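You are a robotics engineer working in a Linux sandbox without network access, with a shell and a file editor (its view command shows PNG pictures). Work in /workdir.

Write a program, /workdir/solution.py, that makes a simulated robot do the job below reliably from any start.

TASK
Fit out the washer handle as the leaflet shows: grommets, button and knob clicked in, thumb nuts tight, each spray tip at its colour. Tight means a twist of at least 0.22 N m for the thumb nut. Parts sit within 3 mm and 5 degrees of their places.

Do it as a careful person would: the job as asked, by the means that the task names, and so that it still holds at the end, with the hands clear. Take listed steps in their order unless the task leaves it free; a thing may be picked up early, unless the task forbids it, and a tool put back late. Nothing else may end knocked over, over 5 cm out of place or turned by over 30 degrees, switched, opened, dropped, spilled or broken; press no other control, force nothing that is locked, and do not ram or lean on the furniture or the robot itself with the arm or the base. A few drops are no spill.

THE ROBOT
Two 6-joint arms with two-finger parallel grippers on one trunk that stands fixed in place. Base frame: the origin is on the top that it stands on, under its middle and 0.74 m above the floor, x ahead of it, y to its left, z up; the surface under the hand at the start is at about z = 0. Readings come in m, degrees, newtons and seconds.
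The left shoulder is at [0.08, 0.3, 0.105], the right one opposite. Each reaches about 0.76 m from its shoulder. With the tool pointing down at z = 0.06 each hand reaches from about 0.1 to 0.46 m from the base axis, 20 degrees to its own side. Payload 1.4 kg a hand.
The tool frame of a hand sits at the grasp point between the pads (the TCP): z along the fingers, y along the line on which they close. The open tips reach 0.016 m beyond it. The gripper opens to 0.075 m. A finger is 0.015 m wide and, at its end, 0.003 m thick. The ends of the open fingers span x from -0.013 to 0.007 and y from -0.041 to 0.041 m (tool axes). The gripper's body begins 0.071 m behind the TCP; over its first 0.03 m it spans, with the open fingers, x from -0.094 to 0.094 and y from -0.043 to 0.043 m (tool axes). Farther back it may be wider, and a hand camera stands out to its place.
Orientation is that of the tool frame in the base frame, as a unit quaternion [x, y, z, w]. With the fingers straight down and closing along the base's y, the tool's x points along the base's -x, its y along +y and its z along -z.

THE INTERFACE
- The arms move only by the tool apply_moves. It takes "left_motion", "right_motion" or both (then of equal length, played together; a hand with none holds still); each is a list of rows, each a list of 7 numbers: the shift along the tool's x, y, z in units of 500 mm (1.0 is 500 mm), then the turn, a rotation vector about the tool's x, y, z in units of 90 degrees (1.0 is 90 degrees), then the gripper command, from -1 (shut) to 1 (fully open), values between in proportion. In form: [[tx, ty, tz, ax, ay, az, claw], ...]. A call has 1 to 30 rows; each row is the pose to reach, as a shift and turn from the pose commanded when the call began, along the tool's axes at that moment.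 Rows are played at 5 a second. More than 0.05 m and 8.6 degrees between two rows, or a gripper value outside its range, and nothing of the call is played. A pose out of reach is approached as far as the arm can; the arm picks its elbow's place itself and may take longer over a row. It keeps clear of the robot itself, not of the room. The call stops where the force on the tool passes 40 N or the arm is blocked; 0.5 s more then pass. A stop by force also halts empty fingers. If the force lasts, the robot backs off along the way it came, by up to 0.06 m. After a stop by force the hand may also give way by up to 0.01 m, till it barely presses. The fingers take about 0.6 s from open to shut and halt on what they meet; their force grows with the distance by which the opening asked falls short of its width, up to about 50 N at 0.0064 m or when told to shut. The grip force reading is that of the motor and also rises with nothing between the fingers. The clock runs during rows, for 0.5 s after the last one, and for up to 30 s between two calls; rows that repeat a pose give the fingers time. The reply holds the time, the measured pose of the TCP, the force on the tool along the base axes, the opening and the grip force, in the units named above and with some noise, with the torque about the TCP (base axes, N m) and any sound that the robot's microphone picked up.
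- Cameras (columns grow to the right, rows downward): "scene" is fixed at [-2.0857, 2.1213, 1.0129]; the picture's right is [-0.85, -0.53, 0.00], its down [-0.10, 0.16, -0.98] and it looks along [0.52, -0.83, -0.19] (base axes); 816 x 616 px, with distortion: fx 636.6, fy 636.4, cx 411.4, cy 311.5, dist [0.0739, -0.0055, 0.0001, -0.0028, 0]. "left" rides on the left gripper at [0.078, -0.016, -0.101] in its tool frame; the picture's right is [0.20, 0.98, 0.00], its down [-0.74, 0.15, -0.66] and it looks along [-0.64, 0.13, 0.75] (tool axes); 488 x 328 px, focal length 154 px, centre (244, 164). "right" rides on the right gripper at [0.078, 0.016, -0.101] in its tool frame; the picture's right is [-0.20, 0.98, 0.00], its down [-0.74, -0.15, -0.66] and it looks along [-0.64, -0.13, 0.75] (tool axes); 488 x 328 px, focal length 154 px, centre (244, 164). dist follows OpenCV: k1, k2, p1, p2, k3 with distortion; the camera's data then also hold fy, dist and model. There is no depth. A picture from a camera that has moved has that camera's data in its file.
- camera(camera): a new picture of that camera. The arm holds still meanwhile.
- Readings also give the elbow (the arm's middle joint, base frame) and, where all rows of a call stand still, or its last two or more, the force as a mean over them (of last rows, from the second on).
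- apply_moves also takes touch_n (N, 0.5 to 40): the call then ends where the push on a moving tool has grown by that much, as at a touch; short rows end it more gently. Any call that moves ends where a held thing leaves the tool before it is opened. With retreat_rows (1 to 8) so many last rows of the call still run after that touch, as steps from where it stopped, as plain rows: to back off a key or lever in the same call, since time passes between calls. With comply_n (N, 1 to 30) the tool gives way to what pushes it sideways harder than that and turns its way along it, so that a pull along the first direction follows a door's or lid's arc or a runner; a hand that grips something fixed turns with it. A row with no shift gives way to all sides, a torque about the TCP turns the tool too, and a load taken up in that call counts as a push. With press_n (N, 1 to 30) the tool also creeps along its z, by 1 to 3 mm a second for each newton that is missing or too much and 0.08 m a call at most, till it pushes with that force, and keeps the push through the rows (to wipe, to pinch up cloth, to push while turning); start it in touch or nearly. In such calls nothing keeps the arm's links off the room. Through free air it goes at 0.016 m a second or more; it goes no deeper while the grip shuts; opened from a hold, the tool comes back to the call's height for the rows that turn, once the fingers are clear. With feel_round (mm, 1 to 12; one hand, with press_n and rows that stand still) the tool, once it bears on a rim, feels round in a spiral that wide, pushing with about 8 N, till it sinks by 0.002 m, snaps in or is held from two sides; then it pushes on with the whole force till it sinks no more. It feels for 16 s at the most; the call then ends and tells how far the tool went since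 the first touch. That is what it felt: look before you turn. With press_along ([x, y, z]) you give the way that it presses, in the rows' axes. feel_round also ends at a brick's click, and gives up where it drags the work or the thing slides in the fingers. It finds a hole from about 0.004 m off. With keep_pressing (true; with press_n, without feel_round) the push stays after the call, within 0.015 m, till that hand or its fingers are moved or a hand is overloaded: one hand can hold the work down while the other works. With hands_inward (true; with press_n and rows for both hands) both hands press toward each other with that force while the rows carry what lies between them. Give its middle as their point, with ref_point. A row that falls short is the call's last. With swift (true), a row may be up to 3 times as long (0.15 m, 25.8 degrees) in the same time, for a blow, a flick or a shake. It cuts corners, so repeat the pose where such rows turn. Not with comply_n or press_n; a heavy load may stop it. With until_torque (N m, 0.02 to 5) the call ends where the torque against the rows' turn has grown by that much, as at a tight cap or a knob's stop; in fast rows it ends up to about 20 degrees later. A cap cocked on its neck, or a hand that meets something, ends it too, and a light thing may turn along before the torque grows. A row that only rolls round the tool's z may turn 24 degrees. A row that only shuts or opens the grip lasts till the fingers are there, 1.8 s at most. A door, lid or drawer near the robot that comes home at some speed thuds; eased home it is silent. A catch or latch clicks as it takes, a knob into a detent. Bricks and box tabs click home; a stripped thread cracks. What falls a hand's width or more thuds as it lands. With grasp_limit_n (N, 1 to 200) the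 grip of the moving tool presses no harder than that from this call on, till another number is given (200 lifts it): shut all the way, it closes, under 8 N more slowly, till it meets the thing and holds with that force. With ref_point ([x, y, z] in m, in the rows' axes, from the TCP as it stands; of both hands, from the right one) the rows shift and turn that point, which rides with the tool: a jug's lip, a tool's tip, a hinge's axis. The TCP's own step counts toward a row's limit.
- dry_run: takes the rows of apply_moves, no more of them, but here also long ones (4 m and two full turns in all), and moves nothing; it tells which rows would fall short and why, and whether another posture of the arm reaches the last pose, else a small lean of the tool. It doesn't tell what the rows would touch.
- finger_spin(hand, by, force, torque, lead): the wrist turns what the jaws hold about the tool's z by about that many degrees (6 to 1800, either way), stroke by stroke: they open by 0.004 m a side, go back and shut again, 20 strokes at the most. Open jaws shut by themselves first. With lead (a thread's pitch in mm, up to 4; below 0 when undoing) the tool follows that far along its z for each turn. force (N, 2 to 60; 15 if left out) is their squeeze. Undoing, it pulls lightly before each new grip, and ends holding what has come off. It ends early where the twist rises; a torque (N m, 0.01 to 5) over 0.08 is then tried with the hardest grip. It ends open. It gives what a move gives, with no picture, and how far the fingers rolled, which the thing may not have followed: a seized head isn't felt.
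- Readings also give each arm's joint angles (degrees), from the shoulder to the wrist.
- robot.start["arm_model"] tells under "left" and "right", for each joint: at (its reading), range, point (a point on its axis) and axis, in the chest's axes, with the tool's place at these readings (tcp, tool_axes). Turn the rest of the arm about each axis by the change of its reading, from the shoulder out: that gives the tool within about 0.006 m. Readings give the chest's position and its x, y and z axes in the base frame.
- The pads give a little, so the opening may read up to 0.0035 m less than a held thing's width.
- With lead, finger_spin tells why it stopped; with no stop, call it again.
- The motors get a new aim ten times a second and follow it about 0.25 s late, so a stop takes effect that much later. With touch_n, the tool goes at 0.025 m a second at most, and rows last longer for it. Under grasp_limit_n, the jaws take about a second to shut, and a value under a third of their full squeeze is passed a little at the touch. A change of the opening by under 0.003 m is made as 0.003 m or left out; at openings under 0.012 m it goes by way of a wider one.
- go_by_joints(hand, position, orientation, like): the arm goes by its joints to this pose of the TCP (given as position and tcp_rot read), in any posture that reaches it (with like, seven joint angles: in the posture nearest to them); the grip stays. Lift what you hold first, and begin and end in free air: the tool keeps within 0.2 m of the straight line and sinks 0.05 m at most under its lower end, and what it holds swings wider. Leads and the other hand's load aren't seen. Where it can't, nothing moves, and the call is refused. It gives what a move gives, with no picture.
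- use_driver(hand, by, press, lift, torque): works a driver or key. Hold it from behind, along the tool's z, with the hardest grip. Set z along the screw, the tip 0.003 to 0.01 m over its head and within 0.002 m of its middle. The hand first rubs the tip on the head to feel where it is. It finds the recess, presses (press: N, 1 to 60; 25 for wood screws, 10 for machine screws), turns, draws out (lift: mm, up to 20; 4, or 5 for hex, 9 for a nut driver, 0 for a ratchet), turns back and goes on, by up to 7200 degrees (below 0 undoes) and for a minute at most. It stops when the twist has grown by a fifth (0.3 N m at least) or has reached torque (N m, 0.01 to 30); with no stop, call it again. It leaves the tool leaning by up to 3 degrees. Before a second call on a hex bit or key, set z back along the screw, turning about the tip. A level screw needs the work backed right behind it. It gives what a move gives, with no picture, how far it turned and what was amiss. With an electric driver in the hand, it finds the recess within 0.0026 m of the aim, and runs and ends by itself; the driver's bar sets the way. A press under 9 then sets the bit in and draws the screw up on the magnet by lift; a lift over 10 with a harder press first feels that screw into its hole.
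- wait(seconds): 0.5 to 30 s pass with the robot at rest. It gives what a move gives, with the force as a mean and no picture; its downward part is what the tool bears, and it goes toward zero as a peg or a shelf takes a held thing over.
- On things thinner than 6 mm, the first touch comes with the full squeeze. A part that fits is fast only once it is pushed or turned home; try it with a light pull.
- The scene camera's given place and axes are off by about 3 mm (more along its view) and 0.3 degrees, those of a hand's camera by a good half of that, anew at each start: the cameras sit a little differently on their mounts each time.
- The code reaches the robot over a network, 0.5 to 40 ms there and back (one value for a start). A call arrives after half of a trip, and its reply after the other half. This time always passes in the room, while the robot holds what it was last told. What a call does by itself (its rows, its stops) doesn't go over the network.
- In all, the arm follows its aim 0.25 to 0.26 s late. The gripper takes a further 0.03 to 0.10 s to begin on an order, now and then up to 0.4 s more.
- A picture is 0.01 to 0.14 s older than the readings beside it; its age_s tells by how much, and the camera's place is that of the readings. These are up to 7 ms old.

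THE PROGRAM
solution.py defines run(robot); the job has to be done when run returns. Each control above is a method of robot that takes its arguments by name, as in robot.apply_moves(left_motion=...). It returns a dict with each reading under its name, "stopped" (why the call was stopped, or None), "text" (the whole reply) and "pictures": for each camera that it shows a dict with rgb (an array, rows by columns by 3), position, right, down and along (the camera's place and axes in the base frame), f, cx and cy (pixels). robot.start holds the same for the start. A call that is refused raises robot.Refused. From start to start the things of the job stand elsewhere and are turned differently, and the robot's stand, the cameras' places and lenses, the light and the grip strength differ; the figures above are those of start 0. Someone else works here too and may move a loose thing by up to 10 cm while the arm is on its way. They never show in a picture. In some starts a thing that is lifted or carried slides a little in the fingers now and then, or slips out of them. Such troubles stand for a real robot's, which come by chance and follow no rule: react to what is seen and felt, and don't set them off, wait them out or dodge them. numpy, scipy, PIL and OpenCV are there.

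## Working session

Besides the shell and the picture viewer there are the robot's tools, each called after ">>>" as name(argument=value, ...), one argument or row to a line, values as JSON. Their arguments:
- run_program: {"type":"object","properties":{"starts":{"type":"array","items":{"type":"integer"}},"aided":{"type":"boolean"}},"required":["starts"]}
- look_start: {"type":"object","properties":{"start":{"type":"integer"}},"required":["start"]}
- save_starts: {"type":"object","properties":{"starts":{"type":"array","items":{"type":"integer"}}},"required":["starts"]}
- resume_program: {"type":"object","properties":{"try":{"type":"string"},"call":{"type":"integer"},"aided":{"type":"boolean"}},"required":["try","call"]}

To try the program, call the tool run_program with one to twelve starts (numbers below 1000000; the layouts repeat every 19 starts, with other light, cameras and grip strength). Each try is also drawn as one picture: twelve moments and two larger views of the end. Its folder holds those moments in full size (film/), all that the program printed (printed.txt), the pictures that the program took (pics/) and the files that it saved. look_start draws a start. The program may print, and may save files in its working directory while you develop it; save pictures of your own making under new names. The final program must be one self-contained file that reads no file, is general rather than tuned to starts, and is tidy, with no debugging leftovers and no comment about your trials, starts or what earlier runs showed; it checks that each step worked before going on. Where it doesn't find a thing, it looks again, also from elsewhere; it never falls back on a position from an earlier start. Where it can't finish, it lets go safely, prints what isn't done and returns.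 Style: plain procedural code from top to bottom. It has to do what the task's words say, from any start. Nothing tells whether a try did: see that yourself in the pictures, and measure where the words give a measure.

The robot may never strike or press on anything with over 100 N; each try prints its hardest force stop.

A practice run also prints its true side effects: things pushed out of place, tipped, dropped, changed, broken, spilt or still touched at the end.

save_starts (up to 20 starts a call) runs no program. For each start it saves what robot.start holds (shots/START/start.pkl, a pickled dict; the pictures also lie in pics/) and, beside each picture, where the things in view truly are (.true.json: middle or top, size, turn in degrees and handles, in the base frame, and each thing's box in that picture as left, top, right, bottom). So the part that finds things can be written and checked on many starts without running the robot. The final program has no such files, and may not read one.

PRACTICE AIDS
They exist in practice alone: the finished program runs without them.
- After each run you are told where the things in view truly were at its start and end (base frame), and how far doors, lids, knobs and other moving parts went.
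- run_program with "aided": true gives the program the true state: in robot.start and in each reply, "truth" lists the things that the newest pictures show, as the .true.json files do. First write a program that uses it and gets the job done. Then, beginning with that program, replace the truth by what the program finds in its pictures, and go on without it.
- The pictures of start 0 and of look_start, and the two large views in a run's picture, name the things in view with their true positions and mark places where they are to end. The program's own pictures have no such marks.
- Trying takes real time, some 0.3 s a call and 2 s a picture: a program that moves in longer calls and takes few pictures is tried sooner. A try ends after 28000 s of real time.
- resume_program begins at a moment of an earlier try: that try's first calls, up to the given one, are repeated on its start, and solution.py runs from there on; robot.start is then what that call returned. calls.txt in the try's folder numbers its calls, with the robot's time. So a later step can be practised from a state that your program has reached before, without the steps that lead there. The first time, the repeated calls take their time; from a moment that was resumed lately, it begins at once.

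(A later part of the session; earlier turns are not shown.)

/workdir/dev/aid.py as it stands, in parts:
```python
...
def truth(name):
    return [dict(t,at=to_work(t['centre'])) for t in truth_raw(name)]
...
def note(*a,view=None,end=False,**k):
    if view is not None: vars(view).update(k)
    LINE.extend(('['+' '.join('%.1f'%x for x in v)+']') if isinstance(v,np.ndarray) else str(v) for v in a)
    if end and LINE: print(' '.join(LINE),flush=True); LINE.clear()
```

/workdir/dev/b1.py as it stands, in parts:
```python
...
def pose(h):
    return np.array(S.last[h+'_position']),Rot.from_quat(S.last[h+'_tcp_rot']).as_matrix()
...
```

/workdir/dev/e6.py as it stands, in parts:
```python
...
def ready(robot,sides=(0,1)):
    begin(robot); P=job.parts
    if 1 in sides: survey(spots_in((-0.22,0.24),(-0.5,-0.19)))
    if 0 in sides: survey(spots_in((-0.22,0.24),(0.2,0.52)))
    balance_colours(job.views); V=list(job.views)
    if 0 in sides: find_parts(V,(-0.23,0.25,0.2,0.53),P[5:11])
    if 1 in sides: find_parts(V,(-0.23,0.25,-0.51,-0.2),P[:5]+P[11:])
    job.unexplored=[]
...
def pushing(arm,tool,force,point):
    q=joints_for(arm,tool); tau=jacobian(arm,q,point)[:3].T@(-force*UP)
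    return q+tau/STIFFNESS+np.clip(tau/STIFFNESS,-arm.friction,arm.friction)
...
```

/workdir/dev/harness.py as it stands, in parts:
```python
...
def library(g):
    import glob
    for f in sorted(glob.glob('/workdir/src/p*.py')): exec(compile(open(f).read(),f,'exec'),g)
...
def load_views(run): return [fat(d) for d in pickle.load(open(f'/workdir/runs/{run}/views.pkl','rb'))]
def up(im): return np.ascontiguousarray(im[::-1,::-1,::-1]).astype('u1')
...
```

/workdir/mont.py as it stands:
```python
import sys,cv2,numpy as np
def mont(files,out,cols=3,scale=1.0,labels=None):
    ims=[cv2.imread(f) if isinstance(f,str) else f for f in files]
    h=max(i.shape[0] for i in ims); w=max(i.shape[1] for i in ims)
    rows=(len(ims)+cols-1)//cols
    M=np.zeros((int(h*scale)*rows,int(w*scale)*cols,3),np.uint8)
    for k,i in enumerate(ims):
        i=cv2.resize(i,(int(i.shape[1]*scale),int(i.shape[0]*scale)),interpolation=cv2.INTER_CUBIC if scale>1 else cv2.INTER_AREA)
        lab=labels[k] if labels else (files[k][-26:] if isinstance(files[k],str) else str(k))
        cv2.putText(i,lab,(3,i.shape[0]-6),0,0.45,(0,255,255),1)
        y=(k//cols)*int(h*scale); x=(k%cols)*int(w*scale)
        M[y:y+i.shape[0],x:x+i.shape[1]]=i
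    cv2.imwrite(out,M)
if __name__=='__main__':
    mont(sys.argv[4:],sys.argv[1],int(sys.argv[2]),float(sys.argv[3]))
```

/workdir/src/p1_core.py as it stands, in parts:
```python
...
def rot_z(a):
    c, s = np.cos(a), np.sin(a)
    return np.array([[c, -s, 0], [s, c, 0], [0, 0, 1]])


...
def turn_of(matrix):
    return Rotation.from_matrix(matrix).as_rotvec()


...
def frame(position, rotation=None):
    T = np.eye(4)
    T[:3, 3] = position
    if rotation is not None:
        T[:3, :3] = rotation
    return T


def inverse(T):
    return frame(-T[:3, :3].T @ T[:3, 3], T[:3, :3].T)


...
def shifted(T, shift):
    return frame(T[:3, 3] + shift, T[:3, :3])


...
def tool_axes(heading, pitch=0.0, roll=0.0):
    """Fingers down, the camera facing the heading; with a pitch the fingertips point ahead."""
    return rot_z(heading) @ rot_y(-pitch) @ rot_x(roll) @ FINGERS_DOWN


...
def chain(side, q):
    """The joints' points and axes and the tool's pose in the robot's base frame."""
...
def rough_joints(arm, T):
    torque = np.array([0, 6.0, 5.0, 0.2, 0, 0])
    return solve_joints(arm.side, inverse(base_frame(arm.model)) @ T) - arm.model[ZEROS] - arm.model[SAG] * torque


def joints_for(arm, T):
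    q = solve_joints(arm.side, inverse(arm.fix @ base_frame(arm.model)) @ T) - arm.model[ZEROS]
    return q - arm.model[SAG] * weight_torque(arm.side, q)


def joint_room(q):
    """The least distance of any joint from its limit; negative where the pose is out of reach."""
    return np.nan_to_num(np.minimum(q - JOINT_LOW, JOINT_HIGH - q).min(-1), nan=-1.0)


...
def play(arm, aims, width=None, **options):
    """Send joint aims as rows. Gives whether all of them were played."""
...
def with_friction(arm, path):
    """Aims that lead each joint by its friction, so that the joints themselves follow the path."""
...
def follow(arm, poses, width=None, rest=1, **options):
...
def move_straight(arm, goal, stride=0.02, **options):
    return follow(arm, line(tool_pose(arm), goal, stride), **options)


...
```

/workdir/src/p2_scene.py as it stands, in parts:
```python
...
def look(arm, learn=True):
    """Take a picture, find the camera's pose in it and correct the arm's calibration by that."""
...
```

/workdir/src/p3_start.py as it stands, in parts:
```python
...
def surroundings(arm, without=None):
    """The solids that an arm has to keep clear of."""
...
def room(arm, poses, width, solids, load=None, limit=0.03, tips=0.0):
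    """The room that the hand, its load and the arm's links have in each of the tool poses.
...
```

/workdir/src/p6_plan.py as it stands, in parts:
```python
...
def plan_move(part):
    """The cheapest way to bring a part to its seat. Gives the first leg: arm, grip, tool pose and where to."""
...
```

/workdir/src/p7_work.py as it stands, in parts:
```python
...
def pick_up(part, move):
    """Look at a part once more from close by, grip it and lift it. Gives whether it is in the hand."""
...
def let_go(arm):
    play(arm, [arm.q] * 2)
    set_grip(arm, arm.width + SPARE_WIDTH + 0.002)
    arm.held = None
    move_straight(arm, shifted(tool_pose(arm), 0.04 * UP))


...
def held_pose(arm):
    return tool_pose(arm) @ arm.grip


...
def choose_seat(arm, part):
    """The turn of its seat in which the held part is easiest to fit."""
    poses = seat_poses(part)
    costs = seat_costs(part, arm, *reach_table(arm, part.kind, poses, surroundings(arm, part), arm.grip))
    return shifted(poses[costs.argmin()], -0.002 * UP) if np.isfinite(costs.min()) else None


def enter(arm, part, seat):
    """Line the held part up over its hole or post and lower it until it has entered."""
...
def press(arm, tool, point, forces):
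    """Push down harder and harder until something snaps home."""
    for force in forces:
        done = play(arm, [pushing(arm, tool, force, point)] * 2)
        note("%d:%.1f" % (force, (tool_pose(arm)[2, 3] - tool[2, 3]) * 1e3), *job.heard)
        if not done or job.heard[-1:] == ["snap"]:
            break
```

```bash
cd /workdir; cat src/p6_plan.py src/p7_work.py; cat exp.sh dev/aid.py dev/e6.py dev/e7.py dev/harness.py dev/show.py
```

```text
# ---------------------------------------------------------------- ways to hold a part

# Where each kind may be gripped, in mm: the point, the line of closing, the width, the depth on the pads and a cost.
X, Y = (1, 0, 0), (0, 1, 0)
PLATE_HOLDS = [((x, 0, 4.5), Y, 32, 3, 1.0) for x in (-10, 15)]
HOLDS = {GROMMET.name: [((0, 0, 11.5), Y, 27, 3.5, 0)], NUT.name: [((0, 0, 11.5), Y, 29.6, 5.5, 0)],
         BUTTON.name: [((0, 0, 14), Y, 27, 3.5, 0)], KNOB.name: [((0, 0, 9), Y, 30, 6, 0)],
         CLEANER.name: [((0, 0, 29), Y, 15, 7, 0)], **{tip.name: [((0, 0, 24.5), Y, 20.6, 6, 0)] for tip in TIPS},
         HOOK.name: [((59, 0, 40), Y, 31.6, 12, 0), ((69, 8, 51.5), X, 30, 5, 1), ((69, -8, 51.5), X, 30, 5, 1)]
         + PLATE_HOLDS,
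         HOLDER.name: [((58, 0, 36), Y, 42.6, 12, 0), ((58, 17.4, 42), X, 10, 3.5, 1), ((58, -17.4, 42), X, 10, 3.5, 1)]
         + PLATE_HOLDS}
SPARE_WIDTH = 0.011


def grips_of(kind):
    """All poses in the tool frame in which a part can sit between the pads, with their widths and costs."""
    if not hasattr(kind, "grips"):
        grips = []
        for point, closing, width, depth, cost in HOLDS[kind.name]:
            depths = [(depth, 0.0)] + [(2.5, 0.6)] * (3.5 < depth < 10)
            for sign, angle, (depth, extra) in itertools.product((1, -1)[:1 + (kind.turns == 1)], range(0, 360, 8), depths):
                y = sign * np.array(closing, float)
                z = turn(y * angle * DEG) @ -UP
                axes = np.c_[cross(y, z), y, z]
                tool = frame(np.array(point) / 1000 - axes @ [0.001, 0, FINGER_END - depth / 1000], axes)
                hand = hand_balls(1, width / 1000 + 0.002)
                if gap_of(apply(tool, hand[:, :3]), hand[:, 3], kind.solids) > -0.0004:
                    grips.append((inverse(tool), width / 1000, cost + extra))
        kind.grips, kind.widths, kind.grip_costs = map(np.array, zip(*grips))
    return kind.grips


def spun(pose, count):
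    """A pose turned round the part's own axis in so many even steps."""
    return np.array([pose @ frame([0, 0, 0], rot_z(2 * np.pi * k / count)) for k in range(count)])


def tool_costs(arm, tools, widths, solids, strict):
    """How awkward each tool pose is to work in; infinite where it is out of reach or lacks room."""
    costs = np.full(len(tools), np.inf)
    lean, slant = np.arccos(np.clip(-tools[:, 2, 2], -1, 1)), np.abs(tools[:, 2, 1])
    ok = np.flatnonzero((lean < 65 * DEG) & (slant < 0.45))
    q = rough_joints(arm, tools[ok])
    spare = np.minimum(joint_room(q), joint_room(rough_joints(arm, shifted_up(tools[ok], 0.035))) + 2 * DEG)
    able = spare > (5 if strict else 0.5) * DEG
    ok, q, spare = ok[able], q[able], spare[able]
    costs[ok] = ((lean[ok] / (32 * DEG)) ** 2 + (slant[ok] / 0.25) ** 2 + 4 * DEG / spare + (q[:, 4] / (45 * DEG)) ** 2
                 + (q[:, 5] / (130 * DEG)) ** 2 + ramp(q[:, 2], -25 * DEG, -65 * DEG) ** 2 * 3)
    for width in np.unique(widths[ok]):
        some = ok[widths[ok] == width]
        gaps = room(arm, tools[some], width + SPARE_WIDTH, solids, limit=0.012, tips=0.004)
        costs[some] += np.where(gaps > (0.002 if strict else -0.002), (0.004 / np.maximum(gaps, 0.0015)) ** 2, np.inf)
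    return costs


def shifted_up(poses, rise):
    return poses + rise * np.outer([0, 0, 1, 0], [0, 0, 0, 1])


def reach_table(arm, kind, poses, solids, grips=None):
    """The tool poses and costs for each pose of a part (rows) and each grip on it (columns)."""
    grips, widths = (grips_of(kind), kind.widths) if grips is None else (grips[None], np.array([round(arm.width, 3)]))
    tools = poses[:, None] @ np.linalg.inv(grips)[None]
    costs = tool_costs(arm, tools.reshape(-1, 4, 4), np.tile(widths, len(poses)), solids, len(grips) > 1)
    return tools, costs.reshape(tools.shape[:2])


def pick_poses(part):
    """A part's pose in all the turns round its axis that look the same."""
    if part.kind.turns:
        return spun(part.pose, part.kind.turns)
    return spun(frame(part.pose[:3, 3], levelled(part.pose[:3, :3])), 24)


def levelled(axes):
    """Axes turned round their own z until their y is level."""
    return axes @ rot_z(np.arctan2(axes[2, 1], axes[2, 0]) if abs(axes[2, 2]) < 0.995 else 0)


def seat_poses(part):
    return spun(shifted(part.seat, 0.002 * UP), 1 if part.kind.turns == 1 else 36)


def seat_costs(part, arm, tools, costs):
    """Add to the costs at a part's seat what fitting it there asks of the hand."""
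    lean = np.arccos(np.clip(-tools[..., 2, 2], -1, 1))
    if part.kind is NUT:
        q = rough_joints(arm, tools)
        return costs + np.where((lean < 2 * DEG) & (np.abs(q[..., 5]) < 40 * DEG), 0, np.inf)
    return costs + (lean / (32 * DEG)) ** 2


def stations(part):
    """Free flat places to set a part down at: one handy for each arm and one for both."""
    spots = np.array([(x, y, 0.0) for x in np.arange(-0.2, 0.15, 0.012) for y in np.arange(-0.42, 0.43, 0.012)])
    rim = circle(0, 0, 0, part.kind.radius + 0.012, 0.008)[:, :3]
    floors = floor_under(spots[:, None] + rim)
    spots[:, 2] = floor_under(spots)
    spots = spots[(floors == spots[:, 2:]).all(1) & (spots[:, 2] < BOARD_Z + 0.001)]
    solids = [solid for solid in surroundings(job.left, part) if solid is not BENCH and solid is not BOARD]
    gaps = gap_of((spots + 0.02 * UP)[:, None], np.zeros(1), solids, 0.12) - part.kind.radius
    far = [np.abs(norm(spots - apply(base_frame(arm.model), [0.06, 0.3 * arm.side, 0])) - 0.35) for arm in job.arms]
    crowding = np.where(gaps > 0.022, np.maximum(0.07 - gaps, 0) * 3, np.inf) + 0.03 * (spots[:, 2] < BOARD_Z)
    return [spots[k] for k in {np.argmin(way + crowding) for way in (*far, np.maximum(*far))}]


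def station_poses(part):
    """Poses in which a part may be let go on its way, each with the pose it then rests in and a cost."""
    kind, options = part.kind, []
    slim = kind in TIPS or kind is CLEANER
    for spot, up in itertools.product(stations(part), kind.rests[slim:]):
        if up is kind.rests[0] or abs(up[2]) < 0.55 and tilt_of(part.pose) > 100 * DEG:
            for yaw in np.arange(0, 360, 30) * DEG:
                axes = rot_z(yaw) @ aligning(up, UP)
                pose = frame(spot, axes) @ frame(-kind.middle)
                options.append(shifted(pose, (spot[2] - apply(pose, kind.skin)[:, 2].min()) * UP))
    others = [other for other in job.parts if other.pose is not None and other is not part]
    for hole in RACK_HOLES if slim else []:
        pose = frame([*hole, RACK_Z - kind.solids[-2].low[2] - 0.0002])
        if gap_of(apply(pose, kind.middle)[None], np.zeros(1), solids_of(others)) > 0.02:
            options += list(spun(pose, 12))
    return np.array(options)


def plan_move(part):
    """The cheapest way to bring a part to its seat. Gives the first leg: arm, grip, tool pose and where to."""
    kind, picks, seats = part.kind, [], []
    for arm in job.arms:
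        solids = surroundings(arm, part)
        tools, costs = reach_table(arm, kind, pick_poses(part), solids)
        for failed in part.failures:
            costs = costs + 1.5 * (failed.arm is arm) * (norm((tools - failed.tool)[..., :3, :3].reshape(*costs.shape, 9)) < 0.4)
        picks.append((tools, costs + kind.grip_costs + 0.2 * arm.parked))
        seats.append(seat_costs(part, arm, *reach_table(arm, kind, seat_poses(part), solids)).min(0))
    starts = np.array([costs.min(0) for _, costs in picks])
    totals, goal = starts + seats, None
    if totals.min() > 5.5:
        poses = station_poses(part)
        flips = spun(np.eye(4), 1 if kind.turns == 1 else 2)
        tables = np.array([np.min([reach_table(arm, kind, poses @ flip, surroundings(arm, part))[1] for flip in flips], 0)
                           for arm in job.arms])
        onward = (tables + kind.grip_costs + np.array(seats)[:, None]).min((0, 2))
        for _ in range(2):
            ends = (tables + onward[:, None]).min(1) + 3
            onward = np.minimum(onward, (tables + kind.grip_costs + ends[:, None]).min((0, 2)))
        legs = starts[:, None] + tables + onward[:, None] + 3
        if legs.min() < totals.min():
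            best = np.unravel_index(legs.argmin(), legs.shape)[1]
            totals, goal = legs[:, best], poses[best]
    if not np.isfinite(totals.min()):
        return None
    side, grip = np.unravel_index(totals.argmin(), totals.shape)
    tools, costs = picks[side]
    return Record(arm=job.arms[side], tool=tools[costs[:, grip].argmin(), grip], grip=kind.grips[grip],
                  width=kind.widths[grip], goal=goal, cost=totals.min())


def make_parts():
    """The parts in the leaflet's order, each with its seat."""
    seats = [(GROMMET, hole, -0.0078) for hole in TIP_HOLES]
    seats += [(BUTTON, BUTTON_HOLE, -0.01), (KNOB, SPINDLE, 0.0), (HOOK, (STUD_X, STUD_Y), 0.0),
              (HOLDER, (STUD_X, -STUD_Y), 0.0), (NUT, (STUD_X, STUD_Y), 0.0078), (NUT, (STUD_X, -STUD_Y), 0.0078)]
    seats += [(tip, hole, 0.0072 - 0.016) for tip, hole in zip(TIPS, TIP_HOLES)] + [(CLEANER, CLEANER_HOLE, -0.0177)]
    return [Record(kind=kind, seat=frame([*place, PANEL_Z + height]), pose=None, fitted=False, failures=[])
            for kind, place, height in seats]
# ---------------------------------------------------------------- picking up and carrying

RUBBER_SQUEEZE, FULL_SQUEEZE = 8, 200


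def others_of(part):
    return solids_of([other for other in job.parts if other.pose is not None and other is not part])


def see_in_hand(arm, view):
    """Measure how the held part sits between the pads. Gives whether it was made out there."""
    kind = arm.held.kind
    paint_maps(view)
    own = Record(**{**vars(view), "pose": camera_mount(arm)})
    spread = np.r_[0.002, 0.0006, 0.0015, 1.5 * DEG, 3 * DEG, 1.5 * DEG]
    fit = fit_part([own], kind, arm.grip, spread, [])
    note("hand %.2f" % fit.share, (middle_of(fit) - apply(arm.grip, kind.middle)) * 1e3, step_between(arm.grip, fit.pose)[3:] / DEG)
    if fit.share > 0.45:
        arm.grip = fit.pose
    note(view=view, tag="hand", fit=(kind.name, view.pose @ inverse(own.pose) @ arm.grip))
    return fit.share > 0.45


def pick_up(part, move):
    """Look at a part once more from close by, grip it and lift it. Gives whether it is in the hand."""
    arm, kind = move.arm, part.kind
    use(arm)
    if not travel(arm, shifted(move.tool, 0.04 * UP), move.width + SPARE_WIDTH + 0.003):
        return False
    view = look(arm)
    standing = tilt_of(part.pose) < 3 * DEG
    fit = fit_part([view], kind, part.pose, STANDING if standing else LYING * 0.3, FIXTURE + others_of(part))
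    note("pick", kind.name, arm.name, "%.2f" % fit.share, (middle_of(fit) - middle_of(part)) * 1e3, view=view, tag="pick", fit=(kind.name, fit.pose))
    if fit.share < 0.45:
        part.pose = None
        return False
    tool = fit.pose @ inverse(part.pose) @ move.tool
    if standing and not kind.turns:
        tool = shifted(move.tool, middle_of(fit) - middle_of(part))
    part.pose = fit.pose
    move_straight(arm, tool)
    note("e", step_between(tool, tool_pose(arm))[:3] * 1e3)
    settle(arm, tool)
    arm.grip = inverse(tool_pose(arm)) @ tool @ move.grip
    arm.grip = shifted(arm.grip, [0, (apply(move.grip, kind.centre) - apply(arm.grip, kind.centre))[1], 0])
    play(arm, [arm.q] * 2, 0.0, grasp_limit_n=RUBBER_SQUEEZE if kind is GROMMET else FULL_SQUEEZE)
    note("w%.1f" % (arm.width * 1e3))
    arm.held, part.pose = part, None
    move_straight(arm, shifted(tool_pose(arm), 0.045 * UP))
    return see_in_hand(arm, look(arm))


def let_go(arm):
    play(arm, [arm.q] * 2)
    set_grip(arm, arm.width + SPARE_WIDTH + 0.002)
    arm.held = None
    move_straight(arm, shifted(tool_pose(arm), 0.04 * UP))


# ---------------------------------------------------------------- fitting


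def held_pose(arm):
    return tool_pose(arm) @ arm.grip


def entry_depth(part):
    """How far a part still has to sink when it first meets its hole or its post."""
    kind = part.kind
    if kind.turns == 1 or kind is NUT:
        return PANEL_Z + 0.021 - part.seat[2, 3]
    return 0.012 if kind is KNOB else 0.016 if kind in TIPS else PANEL_Z - part.seat[2, 3]


def choose_seat(arm, part):
    """The turn of its seat in which the held part is easiest to fit."""
    poses = seat_poses(part)
    costs = seat_costs(part, arm, *reach_table(arm, part.kind, poses, surroundings(arm, part), arm.grip))
    return shifted(poses[costs.argmin()], -0.002 * UP) if np.isfinite(costs.min()) else None


def enter(arm, part, seat):
    """Line the held part up over its hole or post and lower it until it has entered."""
    entry = shifted(seat, entry_depth(part) * UP)
    if not travel(arm, poses_of(arm, [over(arm, entry @ inverse(arm.grip), 0.009)])[0]):
        return False
    for attempt in range(6):
        see_in_hand(arm, look(arm))
        goal = shifted(entry, np.r_[job.random.normal(size=2) * 0.0003 * attempt, 0]) @ inverse(arm.grip)
        off = settle(arm, goal, arm.grip[:3, 3], 0.007, 0.0003, 0.003, 2 * DEG, 0.5 * DEG if part.kind.turns == 1 else None, 8)
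        adjust(arm, touchdown(arm, arm.grip[:3, 3], entry[2, 3] - 0.006)[0] - arm.q)
        sunk = entry[2, 3] - held_pose(arm)[2, 3]
        note("enter %.1f" % (off * 1e3), (held_pose(arm)[:3, 3] - entry[:3, 3]) * 1e3, "tilt%.1f" % (tilt_of(held_pose(arm)) / DEG))
        if sunk > 0.003:
            return True
        adjust(arm, touchdown(arm, arm.grip[:3, 3], entry[2, 3] + 0.008)[0] - arm.q)
    return False


def press(arm, tool, point, forces):
    """Push down harder and harder until something snaps home."""
    for force in forces:
        done = play(arm, [pushing(arm, tool, force, point)] * 2)
        note("%d:%.1f" % (force, (tool_pose(arm)[2, 3] - tool[2, 3]) * 1e3), *job.heard)
        if not done or job.heard[-1:] == ["snap"]:
            break
#!/bin/bash
# exp.sh dev/eN.py : make solution.py run an experiment with the library
cat > /workdir/solution.py <<F
import sys; sys.path.insert(0,'/workdir/dev')
from harness import *
library(globals())
exec(compile(open('/workdir/dev/aid.py').read(),'aid.py','exec'))
exec(compile(open('/workdir/$1').read(),'$1','exec'))
def run(robot):
    r=Recorder(robot)
    try: experiment(r)
    except Exception as e: print('CRASH',repr(e),[(os.path.basename(f.filename),f.lineno,f.name) for f in traceback.extract_tb(e.__traceback__)[1:]])
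    finally:
        r.dump(); pickle.dump([slim(v) for v in job.views],open('views.pkl','wb')); print('cpu',round(time.process_time()-r.cpu,1))
F
_snapshot=snapshot
def snapshot(arm):
    n=len(job.robot.truths); v=_snapshot(arm); v.truth=job.robot.truths[-1] if len(job.robot.truths)>n else None
    v.call=len(job.robot.log)-1; v.tag=getattr(job,'tag',''); v.tool=tool_pose(arm); v.mount=camera_mount(arm); v.handle=truth_raw('washer handle')[:1]; return v
def truth_raw(name):
    for t in job.robot.truths[::-1]:
        o=[x for x in t if x['name']==name]
        if o: return o
    return []
def to_work(p,h=None):
    h=h or truth_raw('washer handle')[0]
    return rot_z(-(h['yaw']+90)*DEG)@(np.array(p)-[h['centre'][0],h['centre'][1],0])+[0.024,0,0]
def truth(name):
    return [dict(t,at=to_work(t['centre'])) for t in truth_raw(name)]
PART_NAMES=('spray tip','hose hook','gun holder','tip cleaner','grommet','thumb nut','stop button','soap knob')
def all_truth():
    out=[]
    for T in job.robot.truths[::-1]:
        for t in T:
            if t['name'] in PART_NAMES and not any(o['name']==t['name'] and norm(np.array(o['centre'])-t['centre'])<0.008 for o in out): out.append(dict(t,at=to_work(t['centre'])))
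    return out
LINE=[]
def note(*a,view=None,end=False,**k):
    if view is not None: vars(view).update(k)
    LINE.extend(('['+' '.join('%.1f'%x for x in v)+']') if isinstance(v,np.ndarray) else str(v) for v in a)
    if end and LINE: print(' '.join(LINE),flush=True); LINE.clear()
def sounds(text): return ' '.join(l for l in text.replace('\n','. ').split('. ') if any(w in l.lower() for w in('click','thud','crack','sound','heard','stop')))
def ready(robot,sides=(0,1)):
    begin(robot); P=job.parts
    if 1 in sides: survey(spots_in((-0.22,0.24),(-0.5,-0.19)))
    if 0 in sides: survey(spots_in((-0.22,0.24),(0.2,0.52)))
    balance_colours(job.views); V=list(job.views)
    if 0 in sides: find_parts(V,(-0.23,0.25,0.2,0.53),P[5:11])
    if 1 in sides: find_parts(V,(-0.23,0.25,-0.51,-0.2),P[:5]+P[11:])
    job.unexplored=[]
def in_hand(arm,view):
    own=Record(**vars(view)); own.pose=camera_mount(arm); own.fitted=True
    paint_maps(view); own.maps=view.maps
    return fit_part([own],arm.held.kind,arm.grip,np.r_[0.002,0.0006,0.0015,1.5*DEG,4*DEG,1.5*DEG if arm.held.kind.turns==1 else 3*DEG],[])
def xpick(part):
    m=plan_move(part)
    if m is None or m.goal is not None: return None
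    arm=m.arm; use(arm); travel(arm,shifted(m.tool,0.04*UP),m.width+SPARE_WIDTH+0.003)
    v=look(arm); f=fit_part([v],part.kind,part.pose,STANDING if tilt_of(part.pose)<0.05 else LYING*0.4,FIXTURE+solids_of([p for p in job.parts if p is not part and p.pose is not None]))
    d=middle_of(f)-middle_of(part)
    if f.share<0.5: print(part.kind.name,'not there',round(f.share,2)); return None
    tool=f.pose@inverse(part.pose)@m.tool if part.kind.turns or tilt_of(part.pose)>0.05 else shifted(m.tool,d); part.pose=f.pose
    move_straight(arm,tool); e0=step_between(tool,tool_pose(arm))[:3]; n=len(job.robot.log); ok=settle(arm,tool,across=0.0012,height=0.001,lean=2.5*DEG); e1=step_between(tool,tool_pose(arm))[:3]; n=len(job.robot.log)-n
    set_grip(arm,0,3); arm.held=part; g=inverse(tool_pose(arm))@(shifted(tool,0*UP)@m.grip); arm.grip=g; g[1,3]+=m.grip[1,3]-g[1,3]; w=arm.width
    move_straight(arm,shifted(tool_pose(arm),0.05*UP)); v=look(arm); v.tag='hand'; h=in_hand(arm,v); v.fit=(part.kind.name,v.pose@inverse(camera_mount(arm))@h.pose)
    print(part.kind.name[:7],arm.name[0],'s%.2f'%f.share,'e',(e0*1e3).round(1),n,(e1*1e3).round(1),'w%.1f'%(w*1e3),'hand s%.2f'%h.share,((middle_of(h)-apply(g,part.kind.middle))*1e3).round(1),(step_between(g,h.pose)[3:]/DEG).round())
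    arm.grip=h.pose; return arm
def xhover(arm,part,rise):
    tools,costs=reach_table(arm,part.kind,seat_poses(part),surroundings(arm,part),arm.grip); costs=seat_costs(part,arm,tools,costs)
    if not np.isfinite(costs.min()): costs=reach_table(arm,part.kind,seat_poses(part),[],arm.grip)[1]; print('tight')
    seat=shifted(seat_poses(part)[costs.argmin()],-0.002*UP)
    travel(arm,shifted(seat,rise*UP)@inverse(arm.grip))
    v=look(arm); v.tag='hover'; h=in_hand(arm,v); arm.grip=h.pose; v.fit=(part.kind.name,v.pose@inverse(camera_mount(arm))@h.pose)
    settle(arm,shifted(seat,rise*UP)@inverse(arm.grip),arm.grip[:3,3]); return seat
def where(arm,seat): return ((tool_pose(arm)@arm.grip)[:3,3]-seat[:3,3])*1e3
def pushing(arm,tool,force,point):
    q=joints_for(arm,tool); tau=jacobian(arm,q,point)[:3].T@(-force*UP)
    return q+tau/STIFFNESS+np.clip(tau/STIFFNESS,-arm.friction,arm.friction)
def xrelease(arm,part,seat):
    tool=tool_pose(arm); follow(arm,[tool],rest=1); set_grip(arm,arm.width+0.012); arm.held=None; move_straight(arm,shifted(tool,0.04*UP))
    v=look(arm); f=fit_part([v],part.kind,seat,np.r_[0.0007,0.0007,0.004,3*DEG,3*DEG,20*DEG],FIXTURE[:2]); v.tag='done'; v.fit=(part.kind.name,f.pose); part.pose=seat
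    print('   seen s%.2f'%f.share,((f.pose[:3,3]-seat[:3,3])*1e3).round(1))
def experiment(robot):
    ready(robot); P=job.parts
    for k,part in enumerate([P[2],P[3],P[4],P[5],P[6],P[13],P[14],P[16]]):
        if part.pose is None or tilt_of(part.pose)>0.2: continue
        if part is P[13] and not P[2].fitted or part is P[14] and not P[3].fitted: continue
        arm=xpick(part)
        if not arm: continue
        depth=PANEL_Z-part.seat[2,3]+(0.012 if part.kind is KNOB else 0.007 if part.kind in TIPS else 0)
        seat=xhover(arm,part,depth+0.005); a=where(arm,seat); tool=seat@inverse(arm.grip)
        move_straight(arm,tool,0.004); b=where(arm,seat); out=sounds(job.heard)
        for F in (4,8,12,16,21,26):
            ok=play(arm,[pushing(arm,tool,F,seat[:3,3])]*2); out+=' %d:%.1f'%(F,where(arm,seat)[2])+sounds(job.heard)
            if not ok or 'click' in out: break
        print('   hover',a.round(1),'down',b.round(1),out,where(arm,seat).round(1),arm.force)
        if not arm.anchored: anchor(arm)
        xrelease(arm,part,seat); part.fitted=True
    print(job.reply['clock'])
exec(open('/workdir/dev/e6.py').read().split('def in_hand')[0])
def experiment(robot):
    ready(robot); P=job.parts
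    for k,part in enumerate([P[2],P[3],P[5],P[6],P[7],P[8],P[9],P[10]]):
        note(end=True)
        if part.pose is None or tilt_of(part.pose)>0.5 or k>5 and not P[k+1].fitted: continue
        m=plan_move(part)
        if m is None or m.goal is not None or not pick_up(part,m): 
            if m and m.arm.held: let_go(m.arm)
            continue
        arm=m.arm; seat=choose_seat(arm,part); note(end=True); job.heard=[]
        if seat is None or not enter(arm,part,seat): note('NO ENTRY',end=True); return
        tool=seat@inverse(arm.grip)
        if part.kind is NUT: return
        move_straight(arm,tool,0.004); note('down',(held_pose(arm)[:3,3]-seat[:3,3])*1e3,*job.heard)
        press(arm,tool,seat[:3,3],(3,6) if part.kind.turns==1 else (4,8) if part.kind is GROMMET else (4,8,12,16,21,26)); top=tool_pose(arm)
        let_go(arm); v=look(arm); f=fit_part([v],part.kind,seat,np.r_[0.0007,0.0007,0.004,3*DEG,3*DEG,3*DEG],FIXTURE[:2]); part.pose=seat; part.fitted=True
        note('seen %.2f'%f.share,(f.pose[:3,3]-seat[:3,3])*1e3,*job.heard,view=v,tag='done',fit=(part.kind.name,f.pose))
        if part.kind.turns!=1 and job.heard[-1:]!=['snap']:
            t=frame([0,0,0],tool[:3,:3]); t=shifted(t,seat[:3,3]+part.kind.height*UP-apply(t,[0.001,0,FINGER_END]))
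            set_grip(arm,0.015 if part.kind is GROMMET else 0.008); move_straight(arm,shifted(t,0.008*UP)); settle(arm,t,gap=0.008,height=0.004); adjust(arm,touchdown(arm,[0,0,0],t[2,3])[0]-arm.q)
            note('push'); press(arm,t,seat[:3,3],(4,8,12,16,21,26,30)); move_straight(arm,shifted(t,0.04*UP))
    note(end=True)
_e=experiment
def experiment(robot):
    _e(robot); note(end=True); arm=next((a for a in job.arms if a.held),None)
    if not arm or arm.held.kind is not NUT: return
    for by in (360,720):
        r=take_readings(robot.finger_spin(hand=arm.name,by=by,lead=1.0,torque=0.3)); print(r['stopped'],[l for l in r['text'].split('\n') if not l.startswith(('left_','right_','chest'))],(held_pose(arm)[:3,3]-arm.held.seat[:3,3])*1e3)
        look(arm,False); print([(t['at'],t['yaw'],t['tilt']) for t in truth('thumb nut') if t['at'][2]>0.05])
import pickle, time, os, sys, traceback, numpy as np, cv2
np.set_printoptions(precision=4,suppress=True,linewidth=200)
class Recorder:
    """Logs calls and replies; keeps truth aside."""
    def __init__(s,robot):
        s.r=robot; s.Refused=robot.Refused; s.start=robot.start; s.log=[('start',{},s.pack(robot.start))]; s.truths=[]; s.note(robot.start); s.cpu=time.process_time()
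    def note(s,r):
        t=r.get('truth')
        if t: s.truths.append(t['things'] if isinstance(t,dict) else t)
    def pack(s,r):
        r=dict(r)
        if r.get('pictures'): r['pictures']={k:dict(p,rgb=cv2.imencode('.png',p['rgb'])[1]) for k,p in r['pictures'].items()}
        return r
    def __getattr__(s,name):
        def f(**k):
            try: r=getattr(s.r,name)(**k)
            except s.Refused as e:
                s.log.append((name,k,{'refused':str(e)})); raise
            s.log.append((name,k,s.pack(r))); s.note(r); return r
        return f
    def dump(s): pickle.dump(s.log,open('log.pkl','wb'))
def unpack(r):
    r=dict(r)
    if r.get('pictures'): r['pictures']={k:dict(p,rgb=cv2.imdecode(p['rgb'],1)) for k,p in r['pictures'].items()}
    return r
class Replay:
    class Refused(Exception): pass
    class End(BaseException): pass
    def __init__(s,run,stop=None):
        s.log=pickle.load(open(f'/workdir/runs/{run}/log.pkl','rb')); s.start=unpack(s.log[0][2]); s.i=0; s.stop=stop or len(s.log); s.truths=[]
        Recorder.note(s,s.start)
    def __getattr__(s,name):
        def f(**k):
            s.i+=1
            if s.i>=s.stop: raise s.End()
            n,k0,r=s.log[s.i]
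            if n!=name: print('DIVERGED',s.i,n,name); raise s.End()
            if 'refused' in r: raise s.Refused(r['refused'])
            Recorder.note(s,r); return unpack(r)
        return f
def library(g):
    import glob
    for f in sorted(glob.glob('/workdir/src/p*.py')): exec(compile(open(f).read(),f,'exec'),g)
def slim(view):
    d={k:v for k,v in vars(view).items() if k not in('arm','image') and not k.startswith('_')}
    d['name']=view.arm.name; d['png']=cv2.imencode('.png',view.image.astype('u1'))[1]; d['free']=cv2.imencode('.png',view.free.astype('u1'))[1]; d.pop('maps',None)
    return d
def fat(d):
    from types import SimpleNamespace as R
    v=R(**d); v.image=cv2.imdecode(v.png,1).astype('f4'); v.free=cv2.imdecode(v.free,0)>0; v.arm=R(name=v.name,side=1 if v.name=='left' else -1); return v
def load_views(run): return [fat(d) for d in pickle.load(open(f'/workdir/runs/{run}/views.pkl','rb'))]
def up(im): return np.ascontiguousarray(im[::-1,::-1,::-1]).astype('u1')
sys.path.insert(0,'/workdir')
from mont import mont
def overlay(v,P,k=2,col=(255,0,255),im=None):
    if im is None: im=cv2.resize(np.ascontiguousarray(v.image[...,::-1]).astype('u1'),None,fx=k,fy=k,interpolation=cv2.INTER_CUBIC)
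    Q=(P[:,:3]-v.pose[:3,3])@v.pose[:3,:3]; Q=Q[Q[:,2]>0.01]; p=((Q[:,:2]/Q[:,2:]*v.f+v.centre+0.5)*k-0.5).round().astype(int)
    p=p[(p[:,0]>=0)&(p[:,0]<im.shape[1]-1)&(p[:,1]>=0)&(p[:,1]<im.shape[0]-1)]
    im[p[:,1],p[:,0]]=col
    if k>=2: im[p[:,1]+1,p[:,0]]=col; im[p[:,1],p[:,0]+1]=col
    return im
def flip(im): return im[::-1,::-1].copy()
def crop(v,c,half,n=200,gamma=0.7):
    z=c-v.pose[:3,3]; z=z/np.linalg.norm(z); x=np.cross(z,[0,0,1.]); x/=np.linalg.norm(x); y=np.cross(z,x); a=np.linspace(-half,half,n)
    Q=(c+a[None,:,None]*x+a[:,None,None]*y-v.pose[:3,3])@v.pose[:3,:3]; p=(Q[...,:2]/np.maximum(Q[...,2:],1e-3)*v.f+v.centre).astype('f4')
    im=np.clip(cv2.remap(v.image,p[...,0],p[...,1],cv2.INTER_CUBIC),0,255)
    im=(255*(im[...,::-1]/255)**gamma).astype('u1').copy()
    def pix(P):
        d=P[:,:3]-v.pose[:3,3]; d=d*(np.linalg.norm(c-v.pose[:3,3])/(d@z))[:,None]
        return ((np.c_[d@x,d@y]+half)/(2*half)*(n-1)).round().astype(int)
    return im,pix
def dots(im,p,col=(255,0,255)):
    for x,y in p:
        if 0<=x<im.shape[1]-1 and 0<=y<im.shape[0]-1: im[y:y+2,x:x+2]=col
    return im
RUNS=['012_start0']+['013_start%d'%s for s in (1,4,6,7,8,10,13,14,16,17)]
from harness import *; library(globals())
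KINDS={k.name:k for k in TIPS+[CLEANER,GROMMET,NUT,BUTTON,KNOB,HOOK,HOLDER]}
def tiles(run,tags,n=170,pick=None):
    ims=[];L=[]
    for i,v in enumerate(load_views(run)):
        if getattr(v,'fit',None) and v.tag in tags:
            k,T=KINDS[v.fit[0]],v.fit[1]; c=apply(T,k.middle); z=v.pose[:3,3]
            p,d=project(v,c); r=max(int((k.radius*1.25+0.012)*v.f/d),12); x,y=np.rint(p).astype(int); s=n/(2*r)
            M=np.array([[-s,0,n/2+s*x],[0,-s,n/2+s*y]],float); im=cv2.warpAffine(v.image,M,(n,n),flags=cv2.INTER_CUBIC); im=(255*(np.clip(im[...,::-1],0,255)/255)**0.7).astype('u1').copy()
            e,_=outline(v,k,T,FIXTURE); P=project(v,apply(T,e[::2,:3]))[0]@M[:,:2].T+M[:,2]; dots(im,(P-0.5).round().astype(int)); ims.append(im); L.append(f'{i} {v.tag}')
    return ims,L
if __name__=='__main__':
    ims=[];L=[]
    for run in sys.argv[2:]: a,b=tiles(run,sys.argv[1].split(',')); ims+=a; L+=b
    mont(ims[:54],'/tmp/m.png',9,labels=L)
```

View /workdir/start0/pics/000_scene.png

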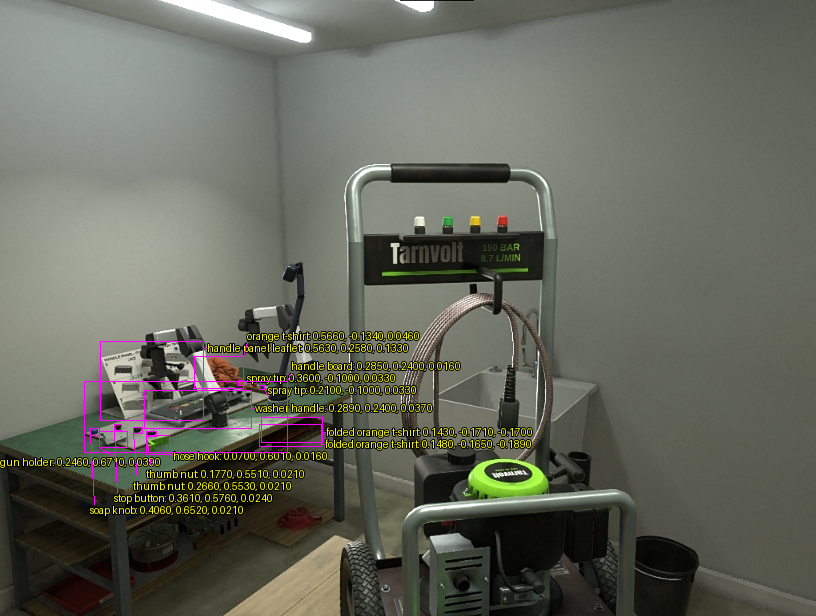

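```bash
cd /workdir; ls runs/015_start17 runs/015_start17/film | head -40; cat runs/015_start17/printed.txt | cut -c1-400; python3 - <<E
import json
t=json.load(open('shots/3/pics/000_scene.true.json')) if __import__('os').path.exists('shots/3/pics/000_scene.true.json') else None
print(str(t)[:1500])
E
```

```text
runs/015_start17:
calls.txt
film
film.png
log.pkl
pics
printed.txt
solution.py
views.pkl

runs/015_start17/film:
00_0s.png
01_18s.png
02_36s.png
03_65s.png
04_83s.png
05_101s.png
06_133s.png
07_156s.png
08_185s.png
09_232s.png
10_271s.png
11_310s.png
pick grommet left 0.90 [1.7 0.6 -0.0] e [-0.4 2.5 -0.2] w28.0 hand 0.48 [1.1 0.5 2.3] [0.8 -1.2 -0.3]
hand 0.63 [-0.3 0.4 0.7] [0.7 0.7 -0.3] enter 0.1 [0.3 -0.2 -2.5] tilt1.4 hand 0.57 [-0.5 0.6 0.4] [0.3 1.0 -0.1] enter 0.1 [-0.2 -0.0 -3.3] tilt0.4 down [-0.1 -0.5 4.2] 4:1.4 8:-2.7 seen 0.44 [-0.2 -0.3 2.6] push 4:2.1 8:1.1 12:0.4 snap
pick grommet right 0.73 [-0.0 0.0 -0.1] e [0.6 -0.7 -0.7] w27.8 hand 0.21 [2.2 0.9 1.1] [0.2 -0.4 0.1]
pick stop button left 0.50 [0.8 0.3 0.1] e [-0.8 -1.4 -2.6] w25.0 hand 0.71 [-0.4 0.1 0.3] [-0.1 -0.4 -0.0]
hand 0.66 [0.0 0.0 0.3] [0.2 0.7 -0.0] enter 0.2 [-0.5 0.1 -6.0] tilt1.6 down [0.4 -0.1 0.9] 4:0.5 8:-0.6 snap seen 0.56 [-0.1 -0.1 0.8] snap
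pick soap knob left 0.88 [1.7 -0.8 -0.0] e [-1.1 -0.9 -2.0] w28.3 hand 0.81 [-1.6 0.3 1.2] [-0.0 1.4 -0.0]
hand 0.83 [-0.4 0.1 0.6] [-0.1 0.8 0.0] enter 0.1 [0.4 -0.3 -3.6] tilt1.2 down [1.4 -0.2 1.0] 4:0.1 8:-0.3 12:-1.6 snap seen 0.83 [0.4 -0.4 0.5] snap
pick hose hook left 0.91 [-0.0 -0.4 -1.0] e [-1.2 -0.7 -2.1] w31.0 hand 0.92 [-0.6 0.2 -1.0] [-0.5 0.6 0.4]
hand 0.88 [-0.2 0.1 -0.0] [0.4 0.2 0.0] enter 1.6 [0.6 -0.1 -6.7] tilt1.0 down [-0.3 -0.0 -0.0] 3:-0.2 6:-1.1 seen 0.86 [-0.6 -0.4 -0.7]
pick gun holder left 0.86 [-0.4 0.1 -0.3] e [-1.8 -1.0 -3.4] w43.0 hand 0.83 [-0.5 0.1 -0.3] [0.2 -0.4 -0.3]
hand 0.90 [0.1 0.1 -0.4] [0.3 0.3 -0.1] enter 0.2 [-0.7 0.3 -8.0] tilt1.3 down [-1.1 -0.1 0.8] 3:-0.2 6:-0.5 seen 0.76 [0.7 0.4 -0.2]
pick thumb nut left 0.90 [-0.8 0.5 0.2] e [-2.7 -0.6 15.1] w0.0 hand 0.00 [0.0 -0.0 0.0] [0.0 0.0 -0.0]
cpu 19.6
{'time_s': 0.0, 'things': [{'name': 'washer handle', 'centre': [0.339, -0.01, 0.037], 'size': [0.414, 0.287, 0.061], 'yaw': -90.0, 'tilt': 0, 'foot_top_z': [0.006, 0.067], 'box': [119, 325, 220, 368]}, {'name': 'spray tip', 'centre': [0.296, -0.327, 0.032], 'size': [0.021, 0.021, 0.034], 'yaw': 86.0, 'tilt': 10, 'foot_top_z': [0.013, 0.05], 'box': [215, 319, 219, 325]}, {'name': 'spray tip', 'centre': [0.41, -0.35, 0.033], 'size': [0.021, 0.021, 0.034], 'yaw': -90.0, 'tilt': 0, 'foot_top_z': [0.016, 0.05]}, {'name': 'spray tip', 'centre': [0.36, -0.35, 0.033], 'size': [0.021, 0.021, 0.034], 'yaw': -90.0, 'tilt': 0, 'foot_top_z': [0.016, 0.05]}, {'name': 'hose hook', 'centre': [0.253, 0.25, 0.04], 'size': [0.032, 0.102, 0.055], 'yaw': -90.0, 'tilt': 0, 'foot_top_z': [0.012, 0.067], 'box': [130, 360, 156, 379]}, {'name': 'gun holder', 'centre': [0.403, 0.249, 0.038], 'size': [0.044, 0.082, 0.052], 'yaw': 84.0, 'tilt': 0, 'foot_top_z':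 [0.012, 0.064], 'box': [107, 359, 127, 373]}, {'name': 'tip cleaner', 'centre': [0.383, -0.387, 0.033], 'size': [0.015, 0.015, 0.042], 'yaw': 9.0, 'tilt': 0, 'foot_top_z': [0.012, 0.054]}, {'name': 'grommet', 'centre': [0.335, -0.27, 0.02], 'size': [0.027, 0.027, 0.015], 'yaw': -90.0, 'tilt': 0, 'foot_top_z': [0.012, 0.027]}, {'name': 'grommet', 'centre': [0.395, -0.27, 0.02], 'size': [0.027, 0.027, 0.015], 'yaw': -90.0, 'tilt': 0, 'foot_top_z': [0.012, 0.027], 'box': [192, 323, 197, 328]}, {'name': 'grommet', 'centre': [0.455, -0.27, 0.02], 'size
```

```bash
cd /workdir/dev; python3 - <<'E'
from harness import *; library(globals())
L=pickle.load(open('/workdir/runs/015_start17/log.pkl','rb'))
for i,(n,k,r) in list(enumerate(L))[-14:]:
    if n=='camera': print(i,'cam'); continue
    print(i,n,len(k.get('left_motion',[])),r.get('stopped'),r.get('left_position'),r.get('left_ft_force'),r.get('left_joint angles'), [l for l in r['text'].split('\n') if not l.startswith(('left_','right_','chest','clock'))][:2])
V=load_views('015_start17')
mont([up(v.image) for v in V[-3:]],'/tmp/m.png',3)
E
```

```text
216 cam
217 apply_moves 3 None [0.1868, 0.3694, 0.0501] [0.4, -1.3, 1.6] [-20.9, -14.0, 0.0, 134.7, 62.5, 91.0, -22.0] ["left hand out of reach, approached as far as the arm can: row 2 (row 2: the arm would meet the robot's body; short by 0.017 m and 1.0 degrees)", "left joints allow a turn about the tool's z of: [90.0, 0.0]"]
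218 apply_moves 2 None [0.1804, 0.3663, 0.0517] [-4.0, -1.1, -2.1] [-20.9, -9.7, 0.0, 132.6, 66.0, 90.9, -21.9] ["left joints allow a turn about the tool's z of: [100.0, -150.0]"]
219 apply_moves 2 None [0.1788, 0.3654, 0.0536] [3.9, 2.7, 1.2] [-20.8, -12.5, 0.0, 133.7, 65.6, 90.9, -21.7] ["left joints allow a turn about the tool's z of: [90.0, 0.0]"]
220 apply_moves 2 None [0.1799, 0.3657, 0.0529] [3.4, 1.0, 1.4] [-20.7, -12.8, 0.0, 134.0, 65.1, 91.0, -21.8] ["left joints allow a turn about the tool's z of: [90.0, 0.0]"]
221 apply_moves 2 None [0.1821, 0.3667, 0.0524] [2.6, 0.9, 0.4] [-20.7, -12.9, 0.0, 134.0, 64.5, 91.0, -21.8] ["left joints allow a turn about the tool's z of: [90.0, 0.0]"]
222 apply_moves 2 None [0.1842, 0.3673, 0.0517] [3.5, 1.9, 1.8] [-20.6, -12.9, 0.0, 134.0, 63.9, 91.0, -21.8] ["left joints allow a turn about the tool's z of: [90.0, 0.0]"]
223 apply_moves 2 None [0.1855, 0.3682, 0.0513] [3.3, 2.4, 0.8] [-20.6, -13.0, 0.0, 134.0, 63.6, 91.0, -22.0] ["left joints allow a turn about the tool's z of: [90.0, 0.0]"]
224 apply_moves 2 None [0.1872, 0.3685, 0.0657] [-4.1, 0.1, -2.1] [-20.6, -12.3, 0.0, 130.4, 67.7, 91.0, -21.8] ["left joints allow a turn about the tool's z of: [100.0, -150.0]"]
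225 apply_moves 4 None [0.1922, 0.3708, 0.1292] [-2.0, -1.3, -2.9] [-20.9, -12.2, 0.0, 116.0, 82.7, 91.0, -21.5] ["left joints allow a turn about the tool's z of: [80.0, -130.0]"]
226 cam
227 apply_moves 2 None [0.1955, 0.3713, 0.1423] [-3.7, -0.6, -2.4] [-20.7, -10.2, 0.0, 111.8, 86.2, 91.0, -21.2] ["left joints allow a turn about the tool's z of: [30.0, -80.0]"]
228 apply_moves 2 None [0.1949, 0.371, 0.1426] [-4.1, -0.6, -2.4] [-20.7, -10.1, 0.0, 111.6, 86.6, 91.0, -21.1] ["left joints allow a turn about the tool's z of: [30.0, -80.0]"]
229 apply_moves 4 None [0.1982, 0.372, 0.1469] [-3.4, -1.3, -3.1] [-20.7, -9.3, 0.0, 110.0, 87.3, 91.0, -20.9] ['left hand out of reach, approached as far as the arm can: row 1 (row 1: joint 4 at its end (1 is at the shoulder); short by 0.024 m and 0.0 degrees)', "left joints allow a turn about the tool's z of: [10.0, -60.0]"]
```

View /tmp/m.png

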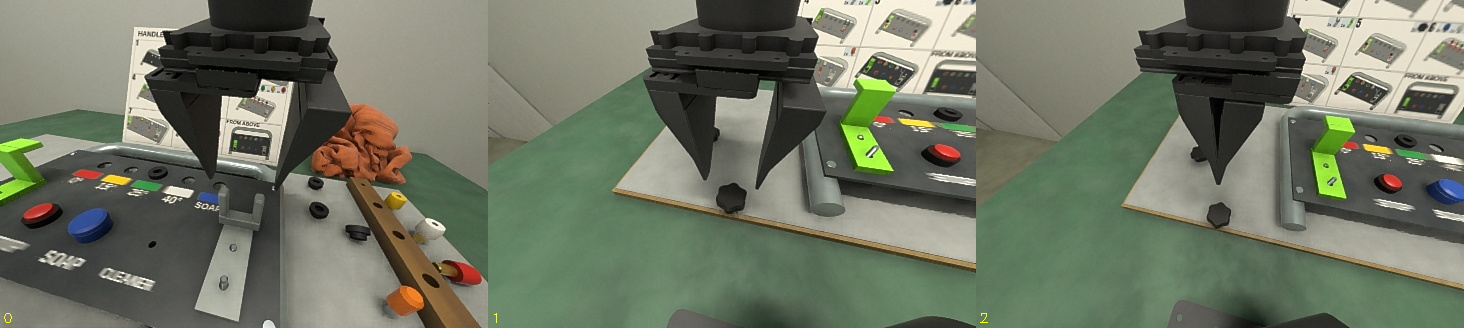

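```bash
cd /workdir
cat > dev/e8.py <<'E'
exec(open('/workdir/dev/e6.py').read().split('def in_hand')[0])
def extra(r): return [l for l in r['text'].split('\n') if not l.startswith(('left_','right_','chest','clock','left joints','right joints'))]
def experiment(robot):
    ready(robot,(0,)); P=job.parts
    arm=job.left; start=inverse(chain(1,arm.aim)[2])
    rows=[]
    for r in (0.2,0.16,0.14,0.12,0.2,0.1):
        T=start@frame([0.06+r,0.3,0.04],tool_axes(0)); rows.append(np.r_[T[:3,3]/0.5,turn_of(T[:3,:3])/(np.pi/2),1].tolist())
    d=robot.dry_run(left_motion=rows); print({k:v for k,v in d.items() if k!='pictures'})
    for k,part in enumerate([P[7],P[9]]):
        note(end=True)
        if k and P[10].pose is not None and P[10].pose[0,3]>part.pose[0,3]: part.pose,P[10].pose=P[10].pose,part.pose
        m=plan_move(part)
        if m is None or m.goal is not None or not pick_up(part,m): note('no pick',end=True); return
        arm=m.arm; seat=choose_seat(arm,part); job.heard=[]
        if seat is None or not enter(arm,part,seat): note('NO ENTRY',end=True); return
        tool=seat@inverse(arm.grip)
        if part.kind is NUT: break
        move_straight(arm,tool,0.004); press(arm,tool,seat[:3,3],(3,6)); let_go(arm); part.pose=seat; part.fitted=True
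    note(end=True)
    def tr():
        look(arm,False); return [(t['at'][2],t['yaw'],t['tilt']) for t in truth('thumb nut') if t['at'][2]>0.05]
    print('entered',tr(),(held_pose(arm)[:3,3]-seat[:3,3])*1e3)
    for F in (2,4,6):
        play(arm,[pushing(arm,shifted(tool,(held_pose(arm)[2,3]-seat[2,3])*UP),F,seat[:3,3])]*2); print(F,tr(),(held_pose(arm)[:3,3]-seat[:3,3])*1e3,job.heard)
    h=held_pose(arm)[2,3]-seat[2,3]; G=inverse(arm.grip)
    def at(a,h): return shifted(seat,h*UP)@frame([0,0,0],rot_z(a*DEG))@G
    A=np.arange(-150,151,30); S=[s for s in surroundings(arm,part)]
    T=np.array([at(a,0) for a in A]); print('room',(room(arm,T,0.044,S,tips=0.004)*1e3).round(),(joint_room(rough_joints(arm,T))/DEG).round())
    a0=0
    for n in range(16):
        out=[]
        for a1 in np.arange(a0-30,-61,-30):
            path=[joints_for(arm,at(a,h-0.001)) for a in np.linspace(a1+30,a1,5)[1:]]
            aims=with_friction(arm,path); play(arm,aims+aims[-1:]); out.append('%.1f/%.2f'%((arm.aim-arm.q)[5]/DEG,job.reply[arm.name+'_torque'][2]))
            if abs(arm.aim-arm.q)[5]>3*DEG: break
        print(n,*out,((held_pose(arm)[:3,3]-seat[:3,3])*1e3).round(1),'w%.1f'%(arm.width*1e3),tr(),job.heard,extra(job.reply))
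        if abs(arm.aim-arm.q)[5]>3*DEG:
            for k in range(14):
                aim=arm.aim.copy(); aim[5]-=DEG; ok=play(arm,[aim]*2); print('  %.1f %.1f/%.2f w%.1f'%(arm.q[5]/DEG,(arm.aim-arm.q)[5]/DEG,job.reply[arm.name+'_torque'][2],arm.width*1e3),job.heard,tr() if k%3==0 else '')
                if not ok or 'crack' in job.heard: break
            break
        play(arm,[arm.q]*2,0.044); a0=60; z=tr()[0][0]; h=z-0.009-seat[2,3]
        follow(arm,[at(a,h) for a in np.linspace(-60,60,17)[1:]]); e=(held_pose(arm)[:3,3]-seat[:3,3]-h*UP)*1e3; play(arm,[arm.q]*2,0.0); print('   back',e.round(1),end=' ')
E
./exp.sh dev/e8.py
```

```text
(no output)
```

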